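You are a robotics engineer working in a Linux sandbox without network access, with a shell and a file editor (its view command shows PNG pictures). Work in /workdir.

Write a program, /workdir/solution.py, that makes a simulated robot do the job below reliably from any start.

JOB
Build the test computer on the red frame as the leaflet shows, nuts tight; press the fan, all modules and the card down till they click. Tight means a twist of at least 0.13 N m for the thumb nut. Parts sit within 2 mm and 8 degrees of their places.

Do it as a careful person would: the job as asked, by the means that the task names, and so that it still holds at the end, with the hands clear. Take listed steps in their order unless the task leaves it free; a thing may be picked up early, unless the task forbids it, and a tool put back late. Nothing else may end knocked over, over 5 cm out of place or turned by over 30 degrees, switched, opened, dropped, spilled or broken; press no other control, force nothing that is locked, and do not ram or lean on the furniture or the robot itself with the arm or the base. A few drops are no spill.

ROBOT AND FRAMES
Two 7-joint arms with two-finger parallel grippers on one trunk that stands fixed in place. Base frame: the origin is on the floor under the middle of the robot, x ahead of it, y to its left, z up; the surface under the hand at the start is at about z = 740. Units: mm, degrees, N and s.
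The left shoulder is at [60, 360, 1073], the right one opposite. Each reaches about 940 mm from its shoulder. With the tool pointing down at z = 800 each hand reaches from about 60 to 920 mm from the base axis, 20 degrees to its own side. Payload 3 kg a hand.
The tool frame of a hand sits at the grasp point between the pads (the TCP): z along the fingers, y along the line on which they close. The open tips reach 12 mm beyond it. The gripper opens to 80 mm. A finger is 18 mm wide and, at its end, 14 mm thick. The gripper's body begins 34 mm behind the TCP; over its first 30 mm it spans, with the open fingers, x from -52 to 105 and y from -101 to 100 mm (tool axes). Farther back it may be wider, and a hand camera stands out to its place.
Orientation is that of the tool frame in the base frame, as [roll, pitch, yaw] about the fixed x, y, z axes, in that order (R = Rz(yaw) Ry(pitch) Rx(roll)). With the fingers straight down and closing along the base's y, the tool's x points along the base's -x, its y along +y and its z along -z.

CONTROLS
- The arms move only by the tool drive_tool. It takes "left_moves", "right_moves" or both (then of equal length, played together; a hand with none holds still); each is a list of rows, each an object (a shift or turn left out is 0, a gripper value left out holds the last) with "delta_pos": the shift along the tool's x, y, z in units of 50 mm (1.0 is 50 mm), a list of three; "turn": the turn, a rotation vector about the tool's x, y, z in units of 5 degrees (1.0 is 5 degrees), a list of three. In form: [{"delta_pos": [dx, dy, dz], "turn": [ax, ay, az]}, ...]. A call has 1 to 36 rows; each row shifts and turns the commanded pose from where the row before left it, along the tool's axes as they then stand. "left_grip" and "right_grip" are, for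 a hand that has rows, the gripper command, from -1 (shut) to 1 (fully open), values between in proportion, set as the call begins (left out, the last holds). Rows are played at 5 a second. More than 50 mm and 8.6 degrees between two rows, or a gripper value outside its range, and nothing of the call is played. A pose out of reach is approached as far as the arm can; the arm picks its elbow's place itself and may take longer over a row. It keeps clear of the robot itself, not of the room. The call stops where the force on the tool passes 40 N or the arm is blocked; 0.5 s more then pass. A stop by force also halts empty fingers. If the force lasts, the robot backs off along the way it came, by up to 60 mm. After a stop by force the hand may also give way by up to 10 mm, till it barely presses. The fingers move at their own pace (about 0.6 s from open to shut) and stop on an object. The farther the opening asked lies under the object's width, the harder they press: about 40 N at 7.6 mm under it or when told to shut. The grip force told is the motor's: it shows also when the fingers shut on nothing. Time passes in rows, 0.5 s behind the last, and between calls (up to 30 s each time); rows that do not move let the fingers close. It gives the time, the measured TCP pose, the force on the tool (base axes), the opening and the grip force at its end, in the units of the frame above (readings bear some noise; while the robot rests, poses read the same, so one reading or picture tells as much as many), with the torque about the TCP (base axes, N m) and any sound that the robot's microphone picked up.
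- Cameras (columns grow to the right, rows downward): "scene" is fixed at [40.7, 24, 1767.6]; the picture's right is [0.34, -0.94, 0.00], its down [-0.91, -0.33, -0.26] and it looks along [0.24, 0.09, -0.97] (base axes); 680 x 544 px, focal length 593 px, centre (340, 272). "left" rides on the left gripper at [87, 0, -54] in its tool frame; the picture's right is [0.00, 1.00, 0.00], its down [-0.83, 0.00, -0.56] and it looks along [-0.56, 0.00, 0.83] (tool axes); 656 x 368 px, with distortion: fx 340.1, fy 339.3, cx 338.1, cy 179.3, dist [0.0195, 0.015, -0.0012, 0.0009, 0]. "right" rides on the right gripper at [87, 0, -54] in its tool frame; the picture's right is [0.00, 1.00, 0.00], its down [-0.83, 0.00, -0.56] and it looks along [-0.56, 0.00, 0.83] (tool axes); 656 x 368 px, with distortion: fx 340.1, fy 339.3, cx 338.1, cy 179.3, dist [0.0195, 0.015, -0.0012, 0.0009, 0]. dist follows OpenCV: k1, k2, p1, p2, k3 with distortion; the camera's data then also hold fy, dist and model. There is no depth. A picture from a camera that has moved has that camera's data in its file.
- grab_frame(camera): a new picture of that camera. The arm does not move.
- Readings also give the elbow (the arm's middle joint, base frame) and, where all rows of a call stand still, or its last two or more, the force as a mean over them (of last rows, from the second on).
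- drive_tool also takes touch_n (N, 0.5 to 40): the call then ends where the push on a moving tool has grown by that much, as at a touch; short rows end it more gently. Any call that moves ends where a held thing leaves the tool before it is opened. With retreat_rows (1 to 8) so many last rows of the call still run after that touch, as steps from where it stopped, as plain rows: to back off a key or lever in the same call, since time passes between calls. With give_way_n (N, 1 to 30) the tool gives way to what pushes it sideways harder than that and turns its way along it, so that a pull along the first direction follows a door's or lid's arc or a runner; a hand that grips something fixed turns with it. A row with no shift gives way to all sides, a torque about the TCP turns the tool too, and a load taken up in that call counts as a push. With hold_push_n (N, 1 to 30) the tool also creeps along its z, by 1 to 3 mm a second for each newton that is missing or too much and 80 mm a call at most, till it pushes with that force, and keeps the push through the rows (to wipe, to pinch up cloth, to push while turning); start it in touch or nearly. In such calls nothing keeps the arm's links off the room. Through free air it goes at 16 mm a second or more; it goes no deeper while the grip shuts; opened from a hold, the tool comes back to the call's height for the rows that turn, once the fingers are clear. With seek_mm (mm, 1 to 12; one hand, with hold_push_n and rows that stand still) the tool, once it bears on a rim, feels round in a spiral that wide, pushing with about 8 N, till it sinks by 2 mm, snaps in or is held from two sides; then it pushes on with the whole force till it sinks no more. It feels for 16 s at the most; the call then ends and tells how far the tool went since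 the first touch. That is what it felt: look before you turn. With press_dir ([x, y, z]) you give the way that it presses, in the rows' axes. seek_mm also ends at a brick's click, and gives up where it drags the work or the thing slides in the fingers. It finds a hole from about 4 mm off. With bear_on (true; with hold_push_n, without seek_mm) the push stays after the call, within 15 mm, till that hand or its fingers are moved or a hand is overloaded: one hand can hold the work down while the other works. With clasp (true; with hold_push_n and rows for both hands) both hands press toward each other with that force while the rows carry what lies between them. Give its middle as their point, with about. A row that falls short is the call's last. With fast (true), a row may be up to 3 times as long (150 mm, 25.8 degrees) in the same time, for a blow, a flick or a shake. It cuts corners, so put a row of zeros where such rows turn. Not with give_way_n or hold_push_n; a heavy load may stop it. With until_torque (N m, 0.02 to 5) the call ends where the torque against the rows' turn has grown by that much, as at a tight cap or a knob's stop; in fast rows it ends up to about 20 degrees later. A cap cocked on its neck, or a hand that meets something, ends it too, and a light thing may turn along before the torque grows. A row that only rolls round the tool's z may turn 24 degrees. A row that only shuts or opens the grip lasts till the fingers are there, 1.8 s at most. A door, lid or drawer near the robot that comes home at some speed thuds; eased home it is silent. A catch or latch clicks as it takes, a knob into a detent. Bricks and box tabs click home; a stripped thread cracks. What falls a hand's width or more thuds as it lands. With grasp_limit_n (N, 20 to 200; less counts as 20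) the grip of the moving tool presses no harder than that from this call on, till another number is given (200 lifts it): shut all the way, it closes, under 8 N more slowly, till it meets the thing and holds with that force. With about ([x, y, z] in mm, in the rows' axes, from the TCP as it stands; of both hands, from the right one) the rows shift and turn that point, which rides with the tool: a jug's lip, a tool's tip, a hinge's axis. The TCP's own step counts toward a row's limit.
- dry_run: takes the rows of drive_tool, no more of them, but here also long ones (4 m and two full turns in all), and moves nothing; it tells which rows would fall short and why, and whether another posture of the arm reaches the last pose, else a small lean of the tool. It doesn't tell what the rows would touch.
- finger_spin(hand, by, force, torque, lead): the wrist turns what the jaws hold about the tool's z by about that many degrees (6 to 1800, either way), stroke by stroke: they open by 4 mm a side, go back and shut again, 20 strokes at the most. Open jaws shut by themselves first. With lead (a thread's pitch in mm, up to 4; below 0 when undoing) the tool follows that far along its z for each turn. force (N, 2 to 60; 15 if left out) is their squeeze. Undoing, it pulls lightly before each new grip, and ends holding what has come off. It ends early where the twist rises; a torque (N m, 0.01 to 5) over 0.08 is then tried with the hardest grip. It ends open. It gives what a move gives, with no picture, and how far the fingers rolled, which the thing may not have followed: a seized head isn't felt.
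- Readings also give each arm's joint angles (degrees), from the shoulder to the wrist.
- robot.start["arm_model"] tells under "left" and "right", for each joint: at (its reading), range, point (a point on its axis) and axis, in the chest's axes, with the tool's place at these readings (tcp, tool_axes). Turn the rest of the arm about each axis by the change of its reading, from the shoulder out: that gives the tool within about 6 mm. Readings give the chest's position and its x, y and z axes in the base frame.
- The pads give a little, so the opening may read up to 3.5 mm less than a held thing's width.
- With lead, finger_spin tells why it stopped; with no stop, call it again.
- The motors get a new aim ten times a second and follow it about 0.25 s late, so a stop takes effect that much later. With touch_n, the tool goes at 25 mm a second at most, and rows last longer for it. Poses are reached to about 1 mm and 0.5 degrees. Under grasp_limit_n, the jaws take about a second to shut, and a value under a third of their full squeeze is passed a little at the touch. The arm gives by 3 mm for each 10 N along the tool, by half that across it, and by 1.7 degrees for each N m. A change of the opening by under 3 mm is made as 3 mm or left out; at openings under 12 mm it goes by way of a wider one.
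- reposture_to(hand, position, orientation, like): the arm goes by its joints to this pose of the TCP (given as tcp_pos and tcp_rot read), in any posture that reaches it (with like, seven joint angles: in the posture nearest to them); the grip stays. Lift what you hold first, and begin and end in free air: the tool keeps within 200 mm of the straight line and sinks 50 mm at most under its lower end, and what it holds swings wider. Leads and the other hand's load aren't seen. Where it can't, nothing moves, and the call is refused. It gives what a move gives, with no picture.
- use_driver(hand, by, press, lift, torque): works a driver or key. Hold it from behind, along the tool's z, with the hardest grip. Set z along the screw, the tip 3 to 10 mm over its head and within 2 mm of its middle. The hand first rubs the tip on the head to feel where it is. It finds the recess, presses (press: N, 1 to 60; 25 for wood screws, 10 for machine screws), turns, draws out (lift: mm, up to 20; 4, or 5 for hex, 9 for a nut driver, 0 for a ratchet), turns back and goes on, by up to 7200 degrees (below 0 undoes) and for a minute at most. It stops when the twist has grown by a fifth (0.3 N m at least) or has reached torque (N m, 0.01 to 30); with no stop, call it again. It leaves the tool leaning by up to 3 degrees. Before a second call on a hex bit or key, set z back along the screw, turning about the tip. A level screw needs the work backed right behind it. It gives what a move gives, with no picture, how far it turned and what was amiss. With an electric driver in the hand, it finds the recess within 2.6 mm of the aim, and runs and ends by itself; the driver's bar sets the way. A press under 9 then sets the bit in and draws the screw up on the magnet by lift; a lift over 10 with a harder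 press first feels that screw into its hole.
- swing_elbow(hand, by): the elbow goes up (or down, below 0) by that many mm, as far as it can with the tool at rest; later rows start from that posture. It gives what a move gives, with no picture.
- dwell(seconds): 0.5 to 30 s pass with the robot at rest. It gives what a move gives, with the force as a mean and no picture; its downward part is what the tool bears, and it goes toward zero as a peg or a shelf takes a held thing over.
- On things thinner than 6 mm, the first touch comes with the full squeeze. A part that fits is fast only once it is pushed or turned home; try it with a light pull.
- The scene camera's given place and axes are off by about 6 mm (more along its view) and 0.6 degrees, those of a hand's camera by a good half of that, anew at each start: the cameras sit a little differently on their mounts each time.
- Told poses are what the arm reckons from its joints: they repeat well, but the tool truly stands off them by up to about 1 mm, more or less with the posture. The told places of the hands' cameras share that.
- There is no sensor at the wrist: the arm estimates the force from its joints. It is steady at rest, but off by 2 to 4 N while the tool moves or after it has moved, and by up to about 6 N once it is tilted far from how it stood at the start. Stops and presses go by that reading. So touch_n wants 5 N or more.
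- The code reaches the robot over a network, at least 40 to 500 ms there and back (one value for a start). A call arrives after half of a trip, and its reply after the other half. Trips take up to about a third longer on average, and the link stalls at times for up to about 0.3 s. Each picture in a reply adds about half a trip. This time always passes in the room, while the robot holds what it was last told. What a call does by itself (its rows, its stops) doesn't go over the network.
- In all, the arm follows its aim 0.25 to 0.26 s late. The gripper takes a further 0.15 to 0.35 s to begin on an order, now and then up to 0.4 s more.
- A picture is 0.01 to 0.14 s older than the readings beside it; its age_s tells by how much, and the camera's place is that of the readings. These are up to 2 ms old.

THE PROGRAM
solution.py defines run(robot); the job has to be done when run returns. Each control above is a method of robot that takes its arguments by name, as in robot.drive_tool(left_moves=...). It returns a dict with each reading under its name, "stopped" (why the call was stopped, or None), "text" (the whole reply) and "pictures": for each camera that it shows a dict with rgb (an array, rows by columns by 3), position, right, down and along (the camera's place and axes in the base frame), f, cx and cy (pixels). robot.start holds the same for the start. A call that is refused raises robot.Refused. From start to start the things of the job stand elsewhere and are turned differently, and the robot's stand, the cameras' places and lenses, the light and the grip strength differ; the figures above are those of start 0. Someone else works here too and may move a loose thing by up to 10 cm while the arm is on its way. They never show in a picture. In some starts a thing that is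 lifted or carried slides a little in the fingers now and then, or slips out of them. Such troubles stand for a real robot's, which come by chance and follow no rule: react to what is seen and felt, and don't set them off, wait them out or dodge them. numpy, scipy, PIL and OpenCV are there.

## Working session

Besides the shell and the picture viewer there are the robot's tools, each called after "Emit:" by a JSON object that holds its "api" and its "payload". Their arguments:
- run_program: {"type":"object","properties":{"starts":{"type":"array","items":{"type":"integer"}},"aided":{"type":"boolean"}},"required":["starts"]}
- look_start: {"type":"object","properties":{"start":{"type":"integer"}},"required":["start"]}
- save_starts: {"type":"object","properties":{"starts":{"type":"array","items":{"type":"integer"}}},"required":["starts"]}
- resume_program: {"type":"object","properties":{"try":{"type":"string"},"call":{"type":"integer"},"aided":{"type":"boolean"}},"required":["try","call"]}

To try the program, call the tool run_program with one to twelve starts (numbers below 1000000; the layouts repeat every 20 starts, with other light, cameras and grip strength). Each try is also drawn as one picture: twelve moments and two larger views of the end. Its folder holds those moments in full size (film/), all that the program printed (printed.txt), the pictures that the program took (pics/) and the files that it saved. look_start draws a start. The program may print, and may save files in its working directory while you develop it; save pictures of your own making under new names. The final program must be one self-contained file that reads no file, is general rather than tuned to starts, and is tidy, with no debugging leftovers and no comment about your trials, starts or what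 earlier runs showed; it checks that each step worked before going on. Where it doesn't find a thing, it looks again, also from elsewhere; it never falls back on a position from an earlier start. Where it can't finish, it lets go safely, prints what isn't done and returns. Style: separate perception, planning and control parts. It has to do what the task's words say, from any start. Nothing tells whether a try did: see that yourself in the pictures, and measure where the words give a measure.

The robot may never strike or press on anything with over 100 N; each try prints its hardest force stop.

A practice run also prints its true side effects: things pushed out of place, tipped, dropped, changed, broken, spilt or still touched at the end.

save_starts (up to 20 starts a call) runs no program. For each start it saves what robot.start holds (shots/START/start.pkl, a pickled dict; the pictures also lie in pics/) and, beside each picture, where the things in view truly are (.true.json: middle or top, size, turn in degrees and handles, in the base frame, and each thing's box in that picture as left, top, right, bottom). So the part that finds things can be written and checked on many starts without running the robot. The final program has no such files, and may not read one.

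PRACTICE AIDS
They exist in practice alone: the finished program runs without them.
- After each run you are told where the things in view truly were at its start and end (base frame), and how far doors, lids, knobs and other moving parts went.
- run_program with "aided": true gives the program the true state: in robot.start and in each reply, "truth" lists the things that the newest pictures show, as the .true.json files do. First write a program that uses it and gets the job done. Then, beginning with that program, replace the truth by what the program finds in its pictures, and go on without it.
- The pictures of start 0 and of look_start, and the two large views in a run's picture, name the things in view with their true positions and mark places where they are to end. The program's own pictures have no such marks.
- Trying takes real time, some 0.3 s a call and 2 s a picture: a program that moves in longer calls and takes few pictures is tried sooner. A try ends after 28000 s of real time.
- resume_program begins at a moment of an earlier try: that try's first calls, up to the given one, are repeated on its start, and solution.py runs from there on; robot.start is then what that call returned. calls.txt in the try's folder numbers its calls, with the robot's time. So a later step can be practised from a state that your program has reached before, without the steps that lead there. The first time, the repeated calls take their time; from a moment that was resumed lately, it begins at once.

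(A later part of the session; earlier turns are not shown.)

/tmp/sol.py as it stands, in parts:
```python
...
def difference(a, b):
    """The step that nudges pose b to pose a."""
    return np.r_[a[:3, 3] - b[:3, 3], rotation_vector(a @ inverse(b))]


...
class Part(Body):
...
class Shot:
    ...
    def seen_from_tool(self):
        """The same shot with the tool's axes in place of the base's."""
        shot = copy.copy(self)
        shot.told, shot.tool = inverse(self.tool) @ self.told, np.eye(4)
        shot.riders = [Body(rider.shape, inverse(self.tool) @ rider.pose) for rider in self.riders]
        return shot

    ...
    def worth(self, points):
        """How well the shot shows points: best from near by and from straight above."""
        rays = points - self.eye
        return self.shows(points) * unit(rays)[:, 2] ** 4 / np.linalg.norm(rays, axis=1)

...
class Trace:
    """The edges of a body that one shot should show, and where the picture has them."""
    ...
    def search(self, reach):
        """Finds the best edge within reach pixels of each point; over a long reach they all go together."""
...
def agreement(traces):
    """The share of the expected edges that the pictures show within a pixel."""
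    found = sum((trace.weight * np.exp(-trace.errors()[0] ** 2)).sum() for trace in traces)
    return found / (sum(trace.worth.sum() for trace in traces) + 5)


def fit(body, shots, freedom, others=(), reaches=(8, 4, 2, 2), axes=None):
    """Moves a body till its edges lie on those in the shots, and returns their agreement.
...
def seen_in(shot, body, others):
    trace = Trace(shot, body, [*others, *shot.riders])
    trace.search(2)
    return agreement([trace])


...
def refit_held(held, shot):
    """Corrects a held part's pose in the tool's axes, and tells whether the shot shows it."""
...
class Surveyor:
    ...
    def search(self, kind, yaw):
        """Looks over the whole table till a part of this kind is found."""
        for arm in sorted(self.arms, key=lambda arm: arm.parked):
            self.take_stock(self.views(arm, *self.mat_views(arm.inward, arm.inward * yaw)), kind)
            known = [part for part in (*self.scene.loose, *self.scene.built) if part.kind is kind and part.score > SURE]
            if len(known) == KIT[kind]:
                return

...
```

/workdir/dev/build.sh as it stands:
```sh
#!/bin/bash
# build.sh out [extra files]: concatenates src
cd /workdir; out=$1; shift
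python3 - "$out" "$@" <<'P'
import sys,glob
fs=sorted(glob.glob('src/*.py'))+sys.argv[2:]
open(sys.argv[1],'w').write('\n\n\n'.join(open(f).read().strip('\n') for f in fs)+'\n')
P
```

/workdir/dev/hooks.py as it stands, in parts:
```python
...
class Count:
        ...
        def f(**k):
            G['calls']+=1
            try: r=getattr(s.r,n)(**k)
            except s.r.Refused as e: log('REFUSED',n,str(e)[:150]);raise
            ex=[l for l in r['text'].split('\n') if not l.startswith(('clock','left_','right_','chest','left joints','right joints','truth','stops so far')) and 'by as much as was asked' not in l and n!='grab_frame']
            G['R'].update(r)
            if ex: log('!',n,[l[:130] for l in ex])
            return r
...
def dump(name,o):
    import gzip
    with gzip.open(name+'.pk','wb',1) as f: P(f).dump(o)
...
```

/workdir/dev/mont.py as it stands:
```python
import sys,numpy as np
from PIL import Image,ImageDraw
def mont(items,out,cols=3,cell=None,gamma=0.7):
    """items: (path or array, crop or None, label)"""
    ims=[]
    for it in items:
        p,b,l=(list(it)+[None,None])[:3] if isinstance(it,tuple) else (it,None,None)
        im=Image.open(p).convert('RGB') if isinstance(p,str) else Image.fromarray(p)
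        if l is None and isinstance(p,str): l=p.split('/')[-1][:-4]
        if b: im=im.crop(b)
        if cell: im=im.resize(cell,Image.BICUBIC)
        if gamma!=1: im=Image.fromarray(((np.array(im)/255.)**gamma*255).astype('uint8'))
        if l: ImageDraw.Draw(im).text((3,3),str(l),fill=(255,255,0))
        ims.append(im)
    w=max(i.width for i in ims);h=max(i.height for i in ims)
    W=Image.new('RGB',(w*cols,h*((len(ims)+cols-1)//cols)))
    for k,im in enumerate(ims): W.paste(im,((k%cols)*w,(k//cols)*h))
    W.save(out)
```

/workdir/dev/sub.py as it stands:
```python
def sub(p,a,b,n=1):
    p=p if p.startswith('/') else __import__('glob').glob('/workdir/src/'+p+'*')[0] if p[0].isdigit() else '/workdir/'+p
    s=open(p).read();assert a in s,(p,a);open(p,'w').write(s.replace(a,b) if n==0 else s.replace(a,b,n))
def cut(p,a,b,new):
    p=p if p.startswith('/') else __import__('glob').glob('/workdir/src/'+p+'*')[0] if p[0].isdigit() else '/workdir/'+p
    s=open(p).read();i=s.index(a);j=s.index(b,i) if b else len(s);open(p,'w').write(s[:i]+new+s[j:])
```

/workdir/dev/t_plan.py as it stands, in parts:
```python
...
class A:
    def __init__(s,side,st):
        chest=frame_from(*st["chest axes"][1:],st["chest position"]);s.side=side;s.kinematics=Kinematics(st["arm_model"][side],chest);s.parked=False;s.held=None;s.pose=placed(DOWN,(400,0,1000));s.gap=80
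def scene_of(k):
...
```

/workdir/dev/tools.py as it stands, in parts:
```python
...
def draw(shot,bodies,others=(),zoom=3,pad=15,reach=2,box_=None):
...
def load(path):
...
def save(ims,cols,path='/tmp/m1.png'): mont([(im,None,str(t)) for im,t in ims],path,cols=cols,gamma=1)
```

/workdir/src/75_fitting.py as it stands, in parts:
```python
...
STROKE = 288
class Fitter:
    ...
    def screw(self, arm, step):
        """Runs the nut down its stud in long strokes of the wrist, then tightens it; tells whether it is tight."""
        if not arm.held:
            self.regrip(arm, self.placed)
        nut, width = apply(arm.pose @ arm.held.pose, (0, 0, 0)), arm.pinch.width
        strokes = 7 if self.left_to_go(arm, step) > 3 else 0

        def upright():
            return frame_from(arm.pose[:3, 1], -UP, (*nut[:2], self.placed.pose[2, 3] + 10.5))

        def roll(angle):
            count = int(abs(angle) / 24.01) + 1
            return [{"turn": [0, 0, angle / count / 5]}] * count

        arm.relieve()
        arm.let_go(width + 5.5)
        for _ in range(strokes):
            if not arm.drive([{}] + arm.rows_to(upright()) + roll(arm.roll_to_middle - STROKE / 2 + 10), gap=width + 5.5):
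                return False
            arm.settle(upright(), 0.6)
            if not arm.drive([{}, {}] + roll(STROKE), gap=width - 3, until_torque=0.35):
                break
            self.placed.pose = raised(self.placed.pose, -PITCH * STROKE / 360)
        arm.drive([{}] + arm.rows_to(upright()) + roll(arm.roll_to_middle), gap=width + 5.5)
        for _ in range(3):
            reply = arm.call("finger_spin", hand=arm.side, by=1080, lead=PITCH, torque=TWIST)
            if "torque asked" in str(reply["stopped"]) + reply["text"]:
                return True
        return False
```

```bash
cd /workdir && cat src/26_kinds.py src/25_parts.py; cat dev/tools.py
```

```text
X, Y, Z = np.eye(3)
SHUT = 0.4  # the opening of fingers with nothing between them is less than this


class Pinch:
    """A way to hold a part: a point between the pads, depth mm ahead of the TCP, and the line across them.

    lean is the most that the fingers may lean from the part's z while it is put in (below 0: not for that).
    leeway is how far along each of the part's axes the pads may lie off the point where they must.
    """

    def __init__(self, point, across, width, depth, lean=30.0, cost=0.0, leeway=(0, 0, 0)):
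        self.pose = frame_from(across, Y if across[2] else -Z, point)
        self.width, self.depth, self.lean, self.cost, self.leeway = width, depth, lean, cost, leeway

    def feels_right(self, gap):
        """Whether the fingers' opening suits the pinch, as the pads give a little."""
        return -3.6 < gap - self.width < 1.5 and (gap > SHUT or self.width < 2)


def all_round(width, depth, leeway, asides=(0,)):
    return [Pinch(aside * turn("z", yaw)[:3, 0], turn("z", yaw)[:3, 1], width, depth, 10 if aside else 25,
                  0.6 * (yaw % 30 > 0) + 1.5 * abs(aside), (0, 0, leeway))
            for yaw in range(0, 180, 15) for aside in asides]


def tipped(axis, period, *angles):
    return [(turn(axis, angle), period) for angle in angles]


def yaws(step):
    return [turn("z", yaw) for yaw in range(0, 360, step)]


class Kind:
    """A sort of part: how it shows in a picture, how it can stand or lie, and how it can be held.

    cue and spot: what marks it out from above, and the radius of that mark.
    stances: the turns in which it can rest, each with the yaw after which it looks the same again.
    alike: the turns after which it fits its place as before.  stands: its poses in the mat's holders.
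    thin: it stands upright only in a slot.
    """

    def __init__(self, name, shape, cue, spot, stances, pinches, alike=(np.eye(4),), stands=(), thin=False):
        self.name, self.shape, self.cue, self.spot = name, shape, cue, spot
        self.stances, self.pinches, self.alike, self.stands, self.thin = stances, pinches, alike, stands, thin
        self.round = stances[0][1] == 0
        self.cloud = shape.surface(max(shape.radius / 12, 2.0))

    def orientations(self):
        step = float(np.clip(np.degrees(6 / self.shape.radius), 9, 30))
        return [turn("z", yaw) @ stance for stance, period in self.stances
                for yaw in np.linspace(0, period, max(int(period / step), 1), endpoint=False)]


SPACERS = Kind("spacer", SPACER, "bright", 6, tipped("y", 0, 0) + tipped("y", 180, 90),
               all_round(12, 8.5, 5, (0, 3, -3)) + [Pinch((0, 0, 0), Z, 12, 8.5, -1, 1, (5, 5, 0))], yaws(30))
NUTS = Kind("thumb nut", NUT, "gold", 10, tipped("y", 0, 0, 180) + tipped("y", 360, 45, 90), all_round(20, 10, 2),
            yaws(30))
BOARDS = Kind("board", BOARD, "blue", 80, tipped("y", 360, 0), [Pinch((-10, 9, 3.5), X, 42.5, 10, 16)])
PROCESSORS = Kind("processor", PROCESSOR, "green", 22, tipped("y", 90, 0),
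                  [Pinch((0, 0, 0.9), Y, 38, 10), Pinch((0, 0, 3.2), Y, 31.4, 10.9, 10, 3)],
                  stands=[shift(-282, -135, -3) @ turn("z", 5)])
CELLS = Kind("clock cell", CELL, "bright", 8, tipped("x", 180, 0) + tipped("x", 0, 90),
             [Pinch((x, 0, 16.5), Y, 3.2, 8, 46, abs(x) / 4) for x in (0, 4, -4)],
             [shift(z=10) @ turn("y", angle) @ shift(z=-10) for angle in range(-45, 46, 15)],
             [shift(353, -10, -10) @ turn("z", 90)], thin=True)
SINKS = Kind("heat sink", SINK, "ribbed", 25, tipped("y", 180, 0), [Pinch((0, 0, 21), Y, 50, 8)], yaws(180))
FANS = Kind("fan", FAN, "hub", 8, tipped("y", 90, 0), [Pinch((0, 0, 7.5), across, 50, 7.5, 16) for across in (X, Y)],
            yaws(90))
MEMORIES = Kind("memory module", MEMORY, "green", 25, tipped("x", 180, 0, 90),
                [Pinch((0, 0, 28), Y, 5.6, 10, 8), Pinch((40, 0, 28), Y, 5.6, 10, 8, 3),
                 *[Pinch((-10, y, 15.7), Z, 31.5, 10, -1) for y in (-0.7, 0.7)]],
                stands=[shift(x, 35, -10) @ turn("z", 90) for x in (208, 254)], thin=True)
DRIVES = Kind("drive", DRIVE, "dark", 40, tipped("y", 180, 0, 90),
              [Pinch((0, 0, 60), X, 7, 4), Pinch((0, 35, 60), X, 7, 4, 8, 3), Pinch((0, -15, 35), Z, 70, 10, -1)],
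              stands=[shift(310, 40, -10)], thin=True)
POWERS = Kind("power module", POWER, "gold", 20, tipped("x", 180, 0) + tipped("x", 360, 90),
              [Pinch((0, 0, 28), Y, 10.8, 8, 16), Pinch((0, 0, 13), X, 52, 8, -1)],
              stands=[shift(266, -153, -10)], thin=True)
CARDS = Kind("card", CARD, "red", 32, tipped("x", 360, 0, 90, -90),
             [Pinch((-5, 0, 45), Y, 1.6, 6, 8), Pinch((14, 0, 45), Y, 1.6, 6, 8, 1), Pinch((28, 0, 45), Y, 1.6, 6, 8, 2),
              *[Pinch((-32, y, 45.3), X, 20, 9, -1) for y in (-4.7, 4.7)],
              *[Pinch((-32, y, 40), Z, 16, 9, -1) for y in (-4.7, 4.7)]],
             stands=[shift(253, -87, -10) @ turn("z", yaw) for yaw in (0, 180)], thin=True)

# What is in the kit, large parts first.
KIT = {BOARDS: 1, DRIVES: 1, MEMORIES: 2, CARDS: 1, POWERS: 1, SINKS: 1, FANS: 1, PROCESSORS: 1, CELLS: 1,
       NUTS: 4, SPACERS: 4}


class Part(Body):
    def __init__(self, kind, pose):
        super().__init__(kind.shape, pose)
        self.kind = kind
        self.score, self.shots = 1.0, []  # how sure it is that the part is there, and the near shots of it

    @property
    def cloud(self):
        return apply(self.pose, self.kind.cloud)

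    @property
    def tilt(self):
        return angle_between(self.pose[:3, 2], UP)

    @property
    def slope(self):
        """How far the part is from lying on its broadest side."""
        return abs(wrapped(angle_between(self.pose[:3, np.diff(self.shape.bounds, axis=0).argmin()], UP), 180))


class Step:
    """One part of the leaflet: its seat on the frame (base None) or on another part, and how it is made fast.

    mouth is the height over the seat at which the part meets its studs, pins or slot.
    """

    def __init__(self, kind, base, seat, mouth, fastening=None):
        self.kind, self.base, self.seat, self.mouth, self.fastening = kind, base, seat, mouth, fastening


STEPS = [
    *[Step(SPACERS, None, shift(x, y, 6), 20) for x, y in HOLES],
    Step(BOARDS, None, shift(z=13.6), 8),
    *[Step(NUTS, BOARDS, shift(x, y, 10), 7.8, "screw") for x, y in HOLES],
    Step(PROCESSORS, BOARDS, shift(-10, -6, 2.4), 3.3),
    Step(CELLS, BOARDS, shift(-24, -44), 7.4),
    Step(SINKS, BOARDS, shift(-10, -6, 7.4), 9.1),
    Step(FANS, SINKS, shift(z=24), 7, "click"),
    *[Step(MEMORIES, BOARDS, shift(0, y, 1.2), 6.1, "click") for y in (44, 64)],
    Step(DRIVES, None, shift(130), 16),
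    Step(CARDS, BOARDS, shift(-15, -72, 0.7), 6.3, "click"),
    Step(POWERS, BOARDS, shift(52, -42, 1.8), 8.2, "click")]
# The parts, each in the axes that it has in the finished computer: x toward the drive's
# slot, y toward the memory modules, z up.
CORNERS = [(-1, 1), (1, 1), (-1, -1), (1, -1)]
HOLES = [(78.0 * i, 78.0 * j) for i, j in CORNERS]


def at_corners(half, solid):
    return [piece for i, j in CORNERS for piece in solid(half * i, half * j)]


# The frame's origin lies on its top, in the middle of the four studs.
FRAME = Shape(
    box((-96.65, 152.65), 94.65, (-4.5, 0), "red"),
    at_corners(78, lambda x, y: cylinder(x, y, 2, (0, 10.5), "hole", False) + cylinder(x, y, 1.8, (10.5, 20), "metal")),
    socket(130, 0, 7.4, 53.5, (0, 16), "black"))
SPACER = Shape(cylinder(0, 0, 6, 6, "white"), cylinder(0, 0, 2.1, 6.02, "hole"))
NUT = Shape(cylinder(0, 0, 10, (-5, 5), "gold"), cylinder(0, 0, 5, (-10, -5), "gold"),
            cylinder(0, 0, 2.0, (-10.02, 5.02), "hole"))
BOARD = Shape(
    box(85, 85, (-1.6, 0), "blue"),
    at_corners(78, lambda x, y: cylinder(x, y, 4.7, (-0.1, 0.02), "ring") + cylinder(x, y, 2.3, (-0.1, 0.04), "hole")),
    box(68, around(64, 3.8), (0, 7.3), "gold"), box(68, around(44, 3.8), (0, 7.3), "gold"),
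    box((-85, -63), (6, 32), (0, 26), "metal"), box((-85, -63), (-20, 4), (0, 22), "metal"),
    box((-85, -63), (-41, -23), (0, 28), "metal"),
    box(around(-10, 17), around(-6, 17), (0, 2.4), "white"),
    box((-31, -29), around(-6, 21.2), (0, 5.7), "black"), box((9, 11), around(-6, 21.2), (0, 5.7), "black"),
    [piece for x in ((-29, -22), (2, 9)) for y in ((-27.2, -25.2), (13.2, 15.2))
     for piece in box(x, y, (0, 5.7), "black", False)],
    cylinder(-42, -6, 1.6, (0, 16.5), "gold"), cylinder(22, -6, 1.6, (0, 16.5), "gold"),
    [piece for y in range(-18, 23, 10)
     for piece in cylinder(42, y, 3, (0, 7.2), "black", False) + cylinder(42, y, 2.9, (7.2, 7.4), "metal")],
    box((54, 74), (-8, 12), (0, 0.8), "black"), box((-50, -42), (22, 30), (0, 0.8), "black"),
    box((-55, -45), (-57, -47), (0, 0.8), "black"), box((4, 12), (-52, -44), (0, 0.8), "black"),
    socket(-24, -44, 12.3, 3.8, (0, 7.4), "black"), socket(52, -42, 26, 6.1, (0, 10), "metal"),
    socket(-15, -72, 28, 3.4, (0, 7), "black"))
PROCESSOR = Shape(box(18.9, 18.9, (0, 1.6), "green"), box(15.7, 15.7, (1.6, 4.7), "metal"))
SINK = Shape(
    box(25, 25, (0, 24), "metal"), box(39, 7, (0, 2.7), "metal"),
    cylinder(-32, 0, 2.3, (-0.02, 2.72), "hole"), cylinder(32, 0, 2.3, (-0.02, 2.72), "hole"),
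    at_corners(20, lambda x, y: cylinder(x, y, 1.6, (24, 31), "metal", False)))
FAN = Shape(box(25, 25, (0, 15), "black"), cylinder(0, 0, 7.5, (14, 15.02), "white"),
            at_corners(20, lambda x, y: cylinder(x, y, 1.9, (-0.02, 15.02), "hole")))
CELL = Shape([(np.array([[-10, -1.6, 0], [10, 1.6, 20]], float), 1, MATERIAL_NAMES.index("steel"), True)])
MEMORY = Shape(box(63, 2.8, (8, 31.5), "green"), box(66.5, 0.7, (0, 31), "green"))
DRIVE = Shape(box(3.5, 50, (0, 70), "black"))
POWER = Shape(box(26, 0.8, (17.5, 40), "gold"), box(26, 5, (8, 17.5), "white"), box(23, 3.5, (0, 8), "white"),
              [piece for x in (-16, 0, 16) for piece in box(around(x, 5), 5.4, (22, 34.5), "black")])
CARD = Shape(box(42, 0.9, (7, 52), "red"), box(25, 0.9, (0, 7), "gold"),
             box((-42, -22), 7, (32, 48), "metal"), box(7.8, 2, (20, 35.6), "black"))

# The work mat with what is fixed on it, in the axes of the frame as that stands on it at first.
MAT = Shape(box((-322, 378), (-190, 120), (-18, -10), "grey"), box(1500, 1500, (-80, -18), "hole", False))
HOLDERS = Shape(
    socket(208, 35, 6.3, 70, (-10, 5), "grey"), socket(254, 35, 6.3, 70, (-10, 5), "grey"),
    socket(310, 40, 6.8, 53.3, (-10, 5), "grey"), socket(353, -10, 4.7, 13.2, (-10, 0.7), "grey"),
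    socket(253, -87, 45.3, 4.1, (-10, 6), "grey"), socket(266, -153, 29.2, 8.2, (-10, 5.4), "grey"),
    [piece for x in (-180, -280) for piece in box(around(x, 3), (-38, 82), (-10, -3), "grey", False)],
    box(around(-282, 12), around(-135, 12), (-10, -3), "grey", False), cylinder(367, 110, 6, (-10, -7), "metal", False))
FRAME_TOP = 758.0  # the frame on the mat on the table

# The room behind the mat in which the leaflet leans, and that round an arm's column and shoulder.
LEAFLET = Shape(box((-310, 400), (0, 400), (-20, 340), "hole", False))
LEAFLET_POSE = shift(0, 152, -18) @ turn("x", -36.4)
COLUMN = Shape(*[cylinder(0, 0, radius, z, "white") for radius, z in ((104, (-350, -225)), (88, (-225, -75)), (130, 75))])
import sys,os,subprocess,glob,pickle,json,time
sys.path.insert(0,'/workdir/dev')
subprocess.run(['/workdir/dev/build.sh','/tmp/sol.py']);sys.path.insert(0,'/tmp')
from sol import *
import sol
from geo import load_pic
from mont import mont
np.set_printoptions(precision=2,suppress=True,linewidth=170)
def draw(shot,bodies,others=(),zoom=3,pad=15,reach=2,box_=None):
    T=[Trace(shot,b,list(others)+list(bodies)+shot.riders) for b in bodies]
    px=np.concatenate([shot.project(apply(t.body.pose,t.local)) for t in T]) if T else np.zeros((0,2))
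    if box_ is None:
        if len(px): lo=np.maximum(px.min(0)-pad,0).astype(int);hi=np.minimum(px.max(0)+pad,shot.size).astype(int)
        else: lo,hi=np.zeros(2,int),shot.size
    else: lo,hi=np.array(box_[:2]),np.array(box_[2:])
    if isinstance(zoom,tuple): zoom=min(zoom[0]/(hi-lo)[0],zoom[1]/(hi-lo)[1])
    im=(np.clip(shot.raw*shot.lens.balance,0,1)**0.75*255).astype('uint8')[lo[1]:hi[1],lo[0]:hi[0]]
    im=cv2.resize(im,None,fx=zoom,fy=zoom,interpolation=cv2.INTER_CUBIC)
    for t in T:
        if not len(t.local): continue
        t.search(reach);e=t.errors()[0];p=(shot.project(apply(t.body.pose,t.local))-lo+0.5)*zoom-0.5
        for q,ee,w,wo in zip(p,e,t.weight,t.worth):
            good=abs(ee)<1 and w>0.3*wo
            cv2.circle(im,(int(round(q[0])),int(round(q[1]))),1,(0,255,0) if good else (255,0,255),-1 if wo>0.5 else 1)
    return im
def ba_shots(pk,keys=None):
    C=pickle.load(open(pk,'rb'));out={};L=Lens()
    for k,c in C.items():
        out[k]=Shot(dict(rgb=c.rgb,position=c.p,down=c.R[1],along=c.R[2],f=c.K[0,0],fy=c.K[1,1],cx=c.K[0,2],cy=c.K[1,2],dist=c.dist),L)
        out[k].riders=[Body(Shape(box((-200,200),(23.5,60),(90,91),'hole',False)),out[k].pose)]
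    return out
def refine(body,shots,others=(),rounds=3,reach=3,names=None,sig=1.0):
    """fits every face of every solid; prints the results"""
    S=body.shape;n=len(S.low);lo0,hi0=S.low.copy(),S.high.copy()
    for it in range(rounds):
        T=[Trace(s,body,list(others)+s.riders) for s in shots];[t.search(reach if it<rounds-1 else 2) for t in T]
        A=[];E=[];W=[]
        for t in T:
            if not len(t.local): continue
            e,g,P=t.errors();g=g@body.pose[:3,:3];i=t.source[:,0].astype(int);f=t.source[:,1:4]
            J=np.zeros((len(e),n,2,3));r=np.arange(len(e));J[r,i,0]=g*(1-f);J[r,i,1]=g*f
            A.append(J.reshape(len(e),-1));E.append(e);W.append(t.weight)
        A,E,W=np.concatenate(A),np.concatenate(E),np.concatenate(W)
        cur=np.stack([S.low-lo0,S.high-hi0],1).ravel();x=np.zeros(n*6)
        for sc in (3,2,1,0.8):
            w=W/(1+((E-A@x)/sc)**2)**2/0.64;H=(A.T*w)@A+np.eye(n*6)/sig**2
            x=np.linalg.solve(H,(A.T*w)@E-cur/sig**2)
        x=x.reshape(n,2,3);S.low=S.low+x[:,0];S.high=S.high+x[:,1]
    sd=np.sqrt(np.diag(np.linalg.inv(H))).reshape(n,2,3)
    for i in range(n):
        if S.traced[i]:
            print(' ',i,MATERIAL_NAMES[S.material[i]],'  '.join('(%s)'%','.join('%.1f%s'%(v[i,a],'?' if sd[i,k,a]>0.25 else '') for k,v in enumerate((S.low,S.high))) for a in range(3)))
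    res=S.low,S.high;S.low,S.high=lo0,hi0
    return res
MOUNT=frame_from([-0.8262,0,-0.5635],[-0.5635,0,0.8262],[86.5,0,-53.7])
def shot_of(f,lens,gap=80):
    s=Shot(load_pic(f),lens);s.tool=s.told@inverse(MOUNT);s.riders=[Body(fingers(gap),s.tool)];s.name=f.split('/')[-1][:-4];return s
def balance(lens,shots,frame):
    pts=apply(frame.pose,[(u,v,-10) for u in np.arange(-150,200,10.) for v in (-125,-115,-105)])
    cs=[]
    for s in shots:
        px=s.project(pts);px=px[s.inside(px,5)&(px[:,1]<260)]
        if len(px): cs.append(s.colours(px[None])[0])
    lens.balance=lens.balance*0.45/np.median(np.concatenate(cs),0)
def mount_of(start,side):
    s=pickle.load(open(f'/workdir/shots/{start}/start.pkl','rb'))
    T=shift(*s[side+'_tcp_pos']);T[:3,:3]=Rotation.from_euler('xyz',s[side+'_tcp_rot'],degrees=True).as_matrix()
    return inverse(T)@Shot(s['pictures'][side],Lens()).told
def run_shots(run,side,start,gap=80,first=1):
    L=Lens();M=mount_of(start,side);S=[shot_of(f,L) for f in sorted(glob.glob(f'/workdir/runs/{run}/pics/*_{side}.png'))[first:]]
    for s in S: s.tool=s.told@inverse(M);s.riders=[Body(fingers(gap),s.tool)]
    return L,S
def last(n=1): return sorted(glob.glob('/workdir/runs/*'))[-n]
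def survey(k):
    """shots, frame, truth of the survey on layout k"""
    P,out,TR=pickle.load(open(glob.glob(f'/workdir/runs/01[45]_start{k}/survey.pkl')[0],'rb'));L={}
    for side,(o,b,_) in out.items(): L[side]=Lens();L[side].offset,L[side].balance=o,b
    S=[]
    for side,p,m in P:
        s=Shot(p,L[side]);s.tool=s.told@inverse(m);s.riders=[Body(fingers(80),s.tool)];s.side=side;S.append(s)
    T={}
    for t in TR: T[t['name'],tuple(np.round(np.array(t['centre'][:2])/3))]=t
    return S,Body(FRAME,out['left'][2]),list(T.values())
def bright(s): return (np.clip(s.raw*s.lens.balance,0,1)**0.8*255).astype('uint8')
LAYOUTS=[0,1,2,3,4,5,6,7,8,9,10,11,12,13,14,16]

import gzip
OBJ={k:v for k,v in vars(sol).items() if isinstance(v,(Kind,Shape))}
def load(path):
    if not path.startswith('/'): path=sorted(glob.glob('/workdir/runs/'+path+'*'))[0]
    u=pickle.Unpickler.__new__(type('U',(pickle.Unpickler,),{'persistent_load':lambda s,k:OBJ[k]}));u.__init__(gzip.open(path));memo={}
    def fix(o):
        if id(o) in memo: return memo[id(o)][0]
        if isinstance(o,dict) and '_cls' in o:
            n=object.__new__(getattr(sol,o['_cls']));memo[id(o)]=n,o;n.__dict__.update({k:fix(v) for k,v in o.items() if k!='_cls'})
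            if isinstance(n,Shot): n.raw=n.raw.astype(np.float32)/255
            return n
        return type(o)(map(fix,o)) if isinstance(o,(list,tuple)) else o
    return fix(u.load())
def save(ims,cols,path='/tmp/m1.png'): mont([(im,None,str(t)) for im,t in ims],path,cols=cols,gamma=1)
```

```bash
cd /workdir && cat > dev/e.py <<'EOF'
from sub import *
sub('75',' - STROKE / 2 + 10)',' - STROKE / 2)')
sub('26','31.4, 10.9, 10, 3)','31.4, 10.9, 10, 7)')
sub('dev/t_plan.py','s.parked=False;','s.parked=False;s.barred=[];')
EOF
dev/py dev/e.py; f=runs/032_start127; n=$(grep -n "^ 655 " $f/log.txt | head -1 | cut -d: -f1); sed -n "$((n-8)),$((n+22))p" $f/log.txt | cut -c1-200
cat > /tmp/a.py <<'EOF'
from tools import *
held,shot=load('032_start127/held0655');h=shot.seen_from_tool()
ims=[]
def full(b): return draw(h,[b],zoom=2,box_=(180,0,500,368))
print(held.pose);ims.append((full(held),'start %.2f'%seen_in(h,held,[])))
a=Part(held.kind,held.pose);s=fit(a,[h],np.array([1.2, 0.3, 0.6, 0.5, 2.5, 0.5]), reaches=(6, 3, 2));ims.append((full(a),'near %.2f'%s));print(difference(a.pose,held.pose))
b=Part(held.kind,held.pose);refit_held(b,shot);ims.append((full(b),'wide %.2f'%seen_in(h,b,[])));print(difference(b.pose,held.pose))
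save(ims,3)
EOF
dev/py /tmp/a.py
```

```text
 637 1548   bear 3 [ 0.3  1.  -0.6 -0.  -0.3 -0.2] F[-0.5 -2.8 18.9] gap 0.0
 642 1553   base board 0.79 [-0.1 -0.1  0.2  0. ] total [-2.2  4.6  0.1  3.4]
 642 1553   sits True 0.68 [-0.4 -0.1 -0.6] t0.3 TRUE[0.1 0.1 0.2] t0 y-87.0
 642 1553  === step 13 memory module real 2082
 642 1553   take module [ 460.3 -130.8  763.6] t0 right cost 1.8 lean 0 open 18  
 646 1564   reloc module 0.74 [-0.1  0.3 -0.1  0.3 -0.3  0.1] t0 TRUE[ 0.8 -0.4  0.5] t2 y0.0
 648 1566   reloc module 0.62 [-0.2 -0.1  0.2 -0.1  0.3 -0.1] t0 TRUE[ 0.9 -0.3  0.3] t2 y0.0
 650 1569   closed gap 4.7 [-0.2 -0.  -0.1] F [-1.2 -1.6 -1.3]
 655 1577   held 0.51 [-3.   0.  -0.2  0.  -3.3  0.2] [-2.7  0.  39.2]
 655 1577   base board 0.74 [ 0.1  0.1  0.1 -0.1] total [-2.2  4.6  0.2  3.3]
 657 1580   held 0.61 [ 0.   0.  -0.   0.1  0.   0. ] [-2.7  0.  39.2]
 657 1580   base board 0.65 [-0.1  0.  -0.  -0. ] total [-2.2  4.7  0.2  3.3]
 659 1585   touch_down 1 left 9.3 (-0.0 -0.3|-0.4 0.4 0.11)  -> left 3.5 (0.3 -0.1|-0.4 0.4 0.11) F[-0.7 -1.3 -1.8] gap 4.7
 665 1592   bear 6 left 3.2 (0.8 0.4|0.1 0.0 0.04) F[-2.6 -4.2 19.6] gap 4.7
 678 1611   touch_down 1 [ 0.1  0.5  7.9  0.1  0.1 -0.2]  -> [ 0.7  0.5  3.8 -0.   0.1 -0.2] F[ 0.5 -1.7  0.4] gap 0.0
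 685 1619   bear 7 [ 0.6  0.6  3.6  0.2 -0.4 -0.1] F[-1.1 -6.7 36.2] gap 0.0
 686 1620   ! drive_tool ['stopped in row 2 (right hand): the force on the tool passed its limit at 44 N (the readings are from after the stop); the commande']
 695 1631   bear 9 [ 0.8  0.5  3.8 -0.1 -0.1  0.1] F[ 2.8 -1.4 37.6] gap 0.0
 696 1632   ! drive_tool ['stopped in row 2 (right hand): the force on the tool passed its limit at 52 N (the readings are from after the stop); the commande']
 702 1640   bear 6 [ 1.7  0.6  3.8 -0.2 -0.1 -0. ] F[ 3.  -4.6 37. ] gap 0.3
 703 1641   ! drive_tool ['stopped in row 2 (right hand): the force on the tool passed its limit at 54 N (the readings are from after the stop); the commande']
 706 1643   base board 0.67 [-0.4  0.3 -0.2  0.1] total [-2.7  5.   0.   3.4]
 706 1643   sits True 0.45 [-0.4  0.1  1.8] t1.3 TRUE[ 1.  -6.   4.4] t3 y-87.0
 706 1643   TROUBLE Trouble the memory module does not get fast
 710 1650   touch_down 1 [ 0.2  0.4  8.2  0.3 -0.  -0.1]  -> [ 1.3  0.2  4.2  0.2 -0.1 -0. ] F[-1.6 -2.9 -0.3] gap 0.0
 717 1659   bear 7 [ 1.1  0.5  3.7 -0.2 -0.1  0.2] F[ 1.  -4.5 37.3] gap 0.0
 718 1660   ! drive_tool ['stopped in row 2 (right hand): the force on the tool passed its limit at 45 N (the readings are from after the stop); the commande']
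 726 1670   bear 8 [ 0.8  0.6  4.   0.1 -0.3 -0. ] F[ 0.3 -4.3 37.5] gap 0.0
 727 1671   ! drive_tool ['stopped in row 2 (right hand): the force on the tool passed its limit at 50 N (the readings are from after the stop); the commande']
 734 1679   bear 7 [ 1.1  0.5  4.   0.2 -0.  -0.2] F[ 2.5 -5.1 36.1] gap 0.0
 735 1680   ! drive_tool ['stopped in row 2 (right hand): the force on the tool passed its limit at 56 N (the readings are from after the stop); the commande']
[[ 1.   -0.   -0.    0.29]
 [-0.   -1.   -0.    0.  ]
 [-0.    0.   -1.   39.45]
 [ 0.    0.    0.    1.  ]]
[ 0.17 -0.06  0.03 -0.07  0.08 -0.06]
[-2.98  0.01 -0.01  0.02 -3.24  0.21]
```

View /tmp/m1.png

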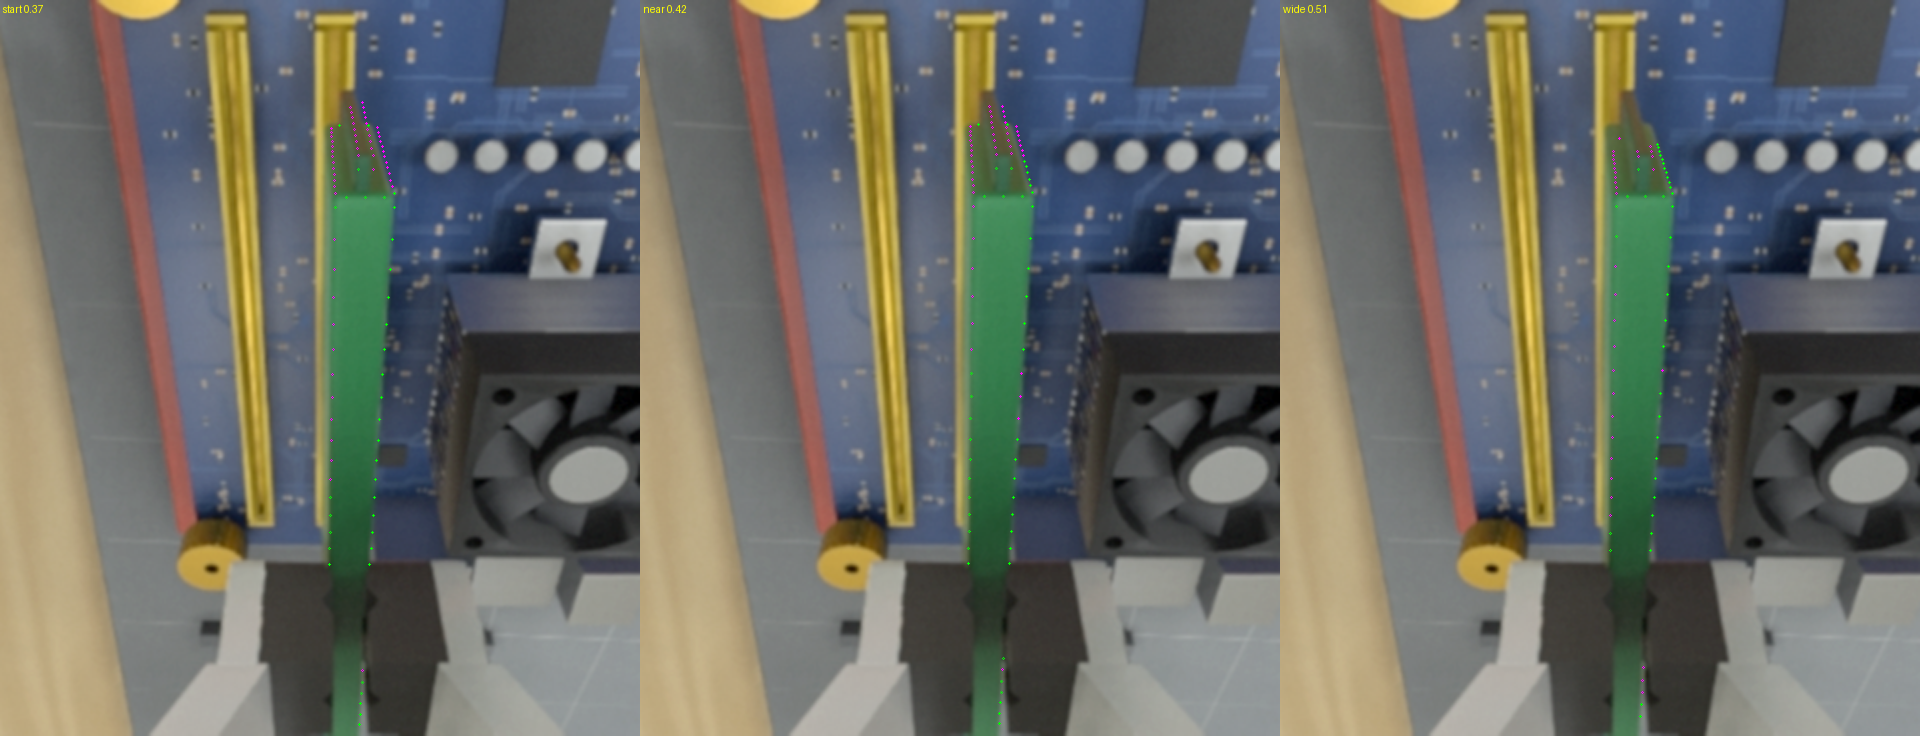

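```bash
cd /workdir && sed -n '/class Shape/,/^class Body/p' src/20_shapes.py; cat > /tmp/a.py <<'EOF'
from tools import *
from multiprocessing import Pool
F=sorted(glob.glob('/workdir/runs/0[23][0-9]_*/held*.pk'));print(len(F))
def one(f):
    try: held,shot=load(f)
    except Exception as e: return None
    h=shot.seen_from_tool()
    a=Part(held.kind,held.pose);s=fit(a,[h],np.array([1.2, 0.3, 0.6, 0.5, 2.5, 0.5]), reaches=(6, 3, 2))
    b=Part(held.kind,held.pose);refit_held(b,shot)
    def n(p):
        t=Trace(h,p,h.riders);t.search(2);return t.worth.sum(),agreement([t])
    return f[14:],held.kind.name,s,n(a),n(b),difference(b.pose,a.pose),difference(a.pose,held.pose)
R=[r for r in Pool(2).map(one,F) if r];pickle.dump(R,open('/tmp/heldstats.pkl','wb'))
for k in sorted({r[1] for r in R}):
    s=np.array([r[2] for r in R if r[1]==k]);print(k,len(s),np.percentile(s,[0,10,25,50,75]))
for r in R:
    if np.abs(r[5]).max()>0.01: print(r[0],r[1],'near %.0f %.2f wide %.0f %.2f'%(*r[3],*r[4]),r[5].round(1))
EOF
time dev/py /tmp/a.py
```

```text
class Shape:
    def __init__(self, *solids):
        solids = [solid for group in solids for solid in group]
        self.low, self.high = np.array([solid[0] for solid in solids]).transpose(1, 0, 2)
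        self.axis, self.material, self.traced = (np.array([solid[i] for solid in solids]) for i in (1, 2, 3))
        self.bounds = np.array([self.low.min(0), self.high.max(0)])
        self.radius = float(np.linalg.norm(self.bounds[1] - self.bounds[0]) / 2)
        self._edges = self._fixed_edges()

    def _fixed_edges(self, spacing=1.5):
        """Points on box edges and cylinder rims: solid, place within it (0 to 1), tangent, crowd.

        The crowd is the number of neighbours that share a point's error in the model.
        """
        rows = [np.zeros((0, 8))]
        for i in np.flatnonzero(self.traced):
            size = self.high[i] - self.low[i]
            if self.axis[i] < 0:
                for a in np.flatnonzero(size > 2.5):
                    count = int(min(size[a] / spacing, 8 + size[a] / 4))
                    for corner in itertools.product((0, 1), repeat=2):
                        place = np.insert(np.tile(corner, (count, 1)).astype(float), a,
                                          np.linspace(1 / size[a], 1 - 1 / size[a], count), axis=1)
                        rows.append(np.c_[np.full(count, i), place, np.tile(np.eye(3)[a], (count, 1)),
                                          np.full(count, count * min(1, 40 / size[a]))])
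            else:
                a = self.axis[i]
                count = int(max(14, np.pi * size[a - 1] / spacing))
                phase = np.arange(count) * 2 * np.pi / count
                ring = np.c_[np.cos(phase), np.sin(phase)]
                for end in (0, 1):
                    rows.append(np.c_[np.full(count, i), np.insert(ring / 2 + 0.5, a, end, axis=1),
                                      np.insert(ring[:, ::-1] * (-1, 1), a, 0, axis=1), np.full(count, count / 6)])
        return np.concatenate(rows)

    def edges(self, eye):
        """All edge points, with the outlines of cylinders as they are seen from the eye."""
        rows = [self._edges]
        for i in np.flatnonzero(self.traced & (self.axis >= 0)):
            a, size = self.axis[i], self.high[i] - self.low[i]
            to_eye = np.delete(eye - (self.low[i] + self.high[i]) / 2, a)
            near = size[a - 1] / 2 / max(np.linalg.norm(to_eye), 1e-6)
            if size[a] > 2.5 and near < 0.8:
                count = int(size[a] / 1.2)
                along = np.linspace(0.8 / size[a], 1 - 0.8 / size[a], count)
                for side in (-1, 1):
                    phase = np.arctan2(to_eye[1], to_eye[0]) + side * np.arccos(near)
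                    ring = np.tile([np.cos(phase), np.sin(phase)], (count, 1))
                    rows.append(np.c_[np.full(count, i), np.insert(ring / 2 + 0.5, a, along, axis=1),
                                      np.tile(np.eye(3)[a], (count, 1)), np.full(count, count)])
        rows = np.concatenate(rows)
        solid = rows[:, 0].astype(int)
        return self.low[solid] + rows[:, 1:4] * (self.high - self.low)[solid], rows[:, 4:7], rows[:, [0, 1, 2, 3, 7]]

    def cast(self, eye, rays):
        """For rays eye + t * ray: the first t that hits, the solid and the face's axis."""
        rays = np.where(np.abs(rays) < 1e-9, 1e-9, rays)
        first, second = (self.low - eye) / rays[:, None], (self.high - eye) / rays[:, None]
        near, far = np.minimum(first, second), np.maximum(first, second)
        face, enter, leave = near.argmax(2), near.max(2), far.min(2)
        for i in np.flatnonzero(self.axis >= 0):
            a = self.axis[i]
            start = np.delete(eye - (self.low[i] + self.high[i]) / 2, a)
            flat = np.delete(rays, a, axis=1)
            square, half = (flat ** 2).sum(1), flat @ start
            gap = half ** 2 - square * (start @ start - ((self.high[i] - self.low[i])[a - 1] / 2) ** 2)
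            root = np.sqrt(np.maximum(gap, 0))
            side = (-half - root) / square
            face[:, i] = np.where(side > near[:, i, a], 3, a)
            enter[:, i] = np.maximum(side, near[:, i, a])
            leave[:, i] = np.where(gap > 0, np.minimum((root - half) / square, far[:, i, a]), -1)
        enter = np.where((enter < leave) & (enter > 0), enter, np.inf)
        solid, rows = enter.argmin(1), np.arange(len(rays))
        return enter[rows, solid], solid, face[rows, solid]

    def distance(self, points):
        """How far points lie outside the shape (below 0: inside)."""
        offset = np.abs(points[:, None] - (self.low + self.high) / 2)
        half = (self.high - self.low) / 2
        over = offset - half
        for i in np.flatnonzero(self.axis >= 0):
            across = [k for k in range(3) if k != self.axis[i]]
            over[:, i, across[0]] = np.linalg.norm(offset[:, i, across], axis=1) - half[i, across[0]]
            over[:, i, across[1]] = -1e3
        return (np.linalg.norm(np.maximum(over, 0), axis=2) + np.minimum(over.max(2), 0)).min(1)

    def surface(self, spacing):
        """Points all over the solids."""
        clouds = []
        for low, high, a in zip(self.low, self.high, self.axis):
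            counts = np.maximum(np.ceil((high - low) / spacing).astype(int) + 1, 2 if a < 0 else 3)
            grid = np.stack(np.meshgrid(*[np.linspace(-1, 1, n) for n in counts]), -1).reshape(-1, 3)
            grid = grid[np.abs(grid).max(1) > 0.999]
            if a >= 0:
                across = [k for k in range(3) if k != a]
                flat = grid[:, across]
                grid[:, across] = unit(flat) * np.abs(flat).max(1, keepdims=True)
            clouds.append((low + high) / 2 + grid * (high - low) / 2)
        return np.concatenate(clouds)


class Body:
467
board 92 [0.34 0.48 0.53 0.54 0.55]
card 33 [0.21 0.45 0.54 0.56 0.57]
clock cell 27 [0.02 0.04 0.07 0.18 0.33]
drive 8 [0.51 0.54 0.55 0.66 0.71]
fan 12 [0.51 0.58 0.71 0.74 0.79]
heat sink 12 [0.22 0.37 0.45 0.57 0.69]
memory module 56 [0.01 0.42 0.46 0.6  0.67]
power module 6 [0.48 0.5  0.53 0.57 0.6 ]
processor 19 [0.07 0.34 0.44 0.53 0.58]
spacer 133 [0.44 0.55 0.61 0.68 0.73]
thumb nut 69 [0.   0.51 0.64 0.72 0.75]
021_start37/held0558.pk processor near 100 0.41 wide 118 0.67 [-1.4 -0.2  0.3  0.  -8.5 -0.1]
024_start37/held0347.pk board near 609 0.41 wide 611 0.51 [ 0.1  0.  -0.4 -0.7 -0.4 -0.4]
024_start37/held0795.pk board near 582 0.41 wide 581 0.56 [ 0.1 -0.   0.3 -0.   1.   0.3]
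027_start44/held0216.pk thumb nut near 37 0.28 wide 40 0.45 [-1.1  0.   2.  -0.  10.7  0. ]
027_start46/held0193.pk thumb nut near 49 0.07 wide 53 0.73 [ 1.  -0.1  1.1  0.   1.6 -0. ]
027_start46/held0287.pk processor near 77 0.08 wide 80 0.61 [ 0.7  0.1  4.2  0.2  2.1 -0.1]
031_start126/held0217.pk heat sink near 105 0.43 wide 103 0.56 [-0.1  0.  -1.3  0.  -2.4  0.1]
031_start133/held0170.pk processor near 105 0.29 wide 107 0.52 [-0.2 -0.   1.5  0.1 -1.8  0.1]
031_start133/held0222.pk heat sink near 127 0.22 wide 125 0.42 [ 5.6 -0.1  3.3 -0.1  9.5 -0.1]
031_start133/held0224.pk heat sink near 125 0.37 wide 127 0.79 [-3.3  0.   3.  -0.  -3.  -0. ]
031_start133/held0500.pk card near 74 0.36 wide 44 0.45 [18.4 -0.  -6.2 -0.  24.   0. ]
031_start133/held0558.pk card near 89 0.22 wide 54 0.44 [-8.2 -0.1 -2.  -0.2 -6.1 -0.3]
031_start133/held0630.pk card near 48 0.41 wide 82 0.53 [8.  0.  1.7 0.  6.9 0. ]
032_start127/held0655.pk memory module near 54 0.42 wide 42 0.51 [-3.2  0.1 -0.   0.1 -3.3  0.3]
032_start127/held0996.pk memory module near 54 0.42 wide 63 0.53 [ 3.1  0.  -1.1  0.   5.5 -0.2]
032_start127/held1002.pk memory module near 67 0.43 wide 66 0.51 [ 1.2  0.  -0.2  0.1  1.9 -0.1]
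032_start127/held1004.pk memory module near 67 0.39 wide 67 0.51 [ 1.  -0.  -0.7 -0.1  1.2 -0.1]
032_start127/held1012.pk memory module near 75 0.41 wide 77 0.49 [ 0.9 -0.  -0.5 -0.   1.1 -0.1]
032_start127/held1017.pk memory module near 73 0.44 wide 75 0.54 [-0.2  0.1  2.4  0.3 -1.4 -0. ]
032_start132/held0030.pk spacer near 35 0.43 wide 35 0.53 [ 1.8  0.  -1.1 -0.   0.2 -0. ]
real	0m45.973s
user	1m23.848s
sys	0m2.234s
```

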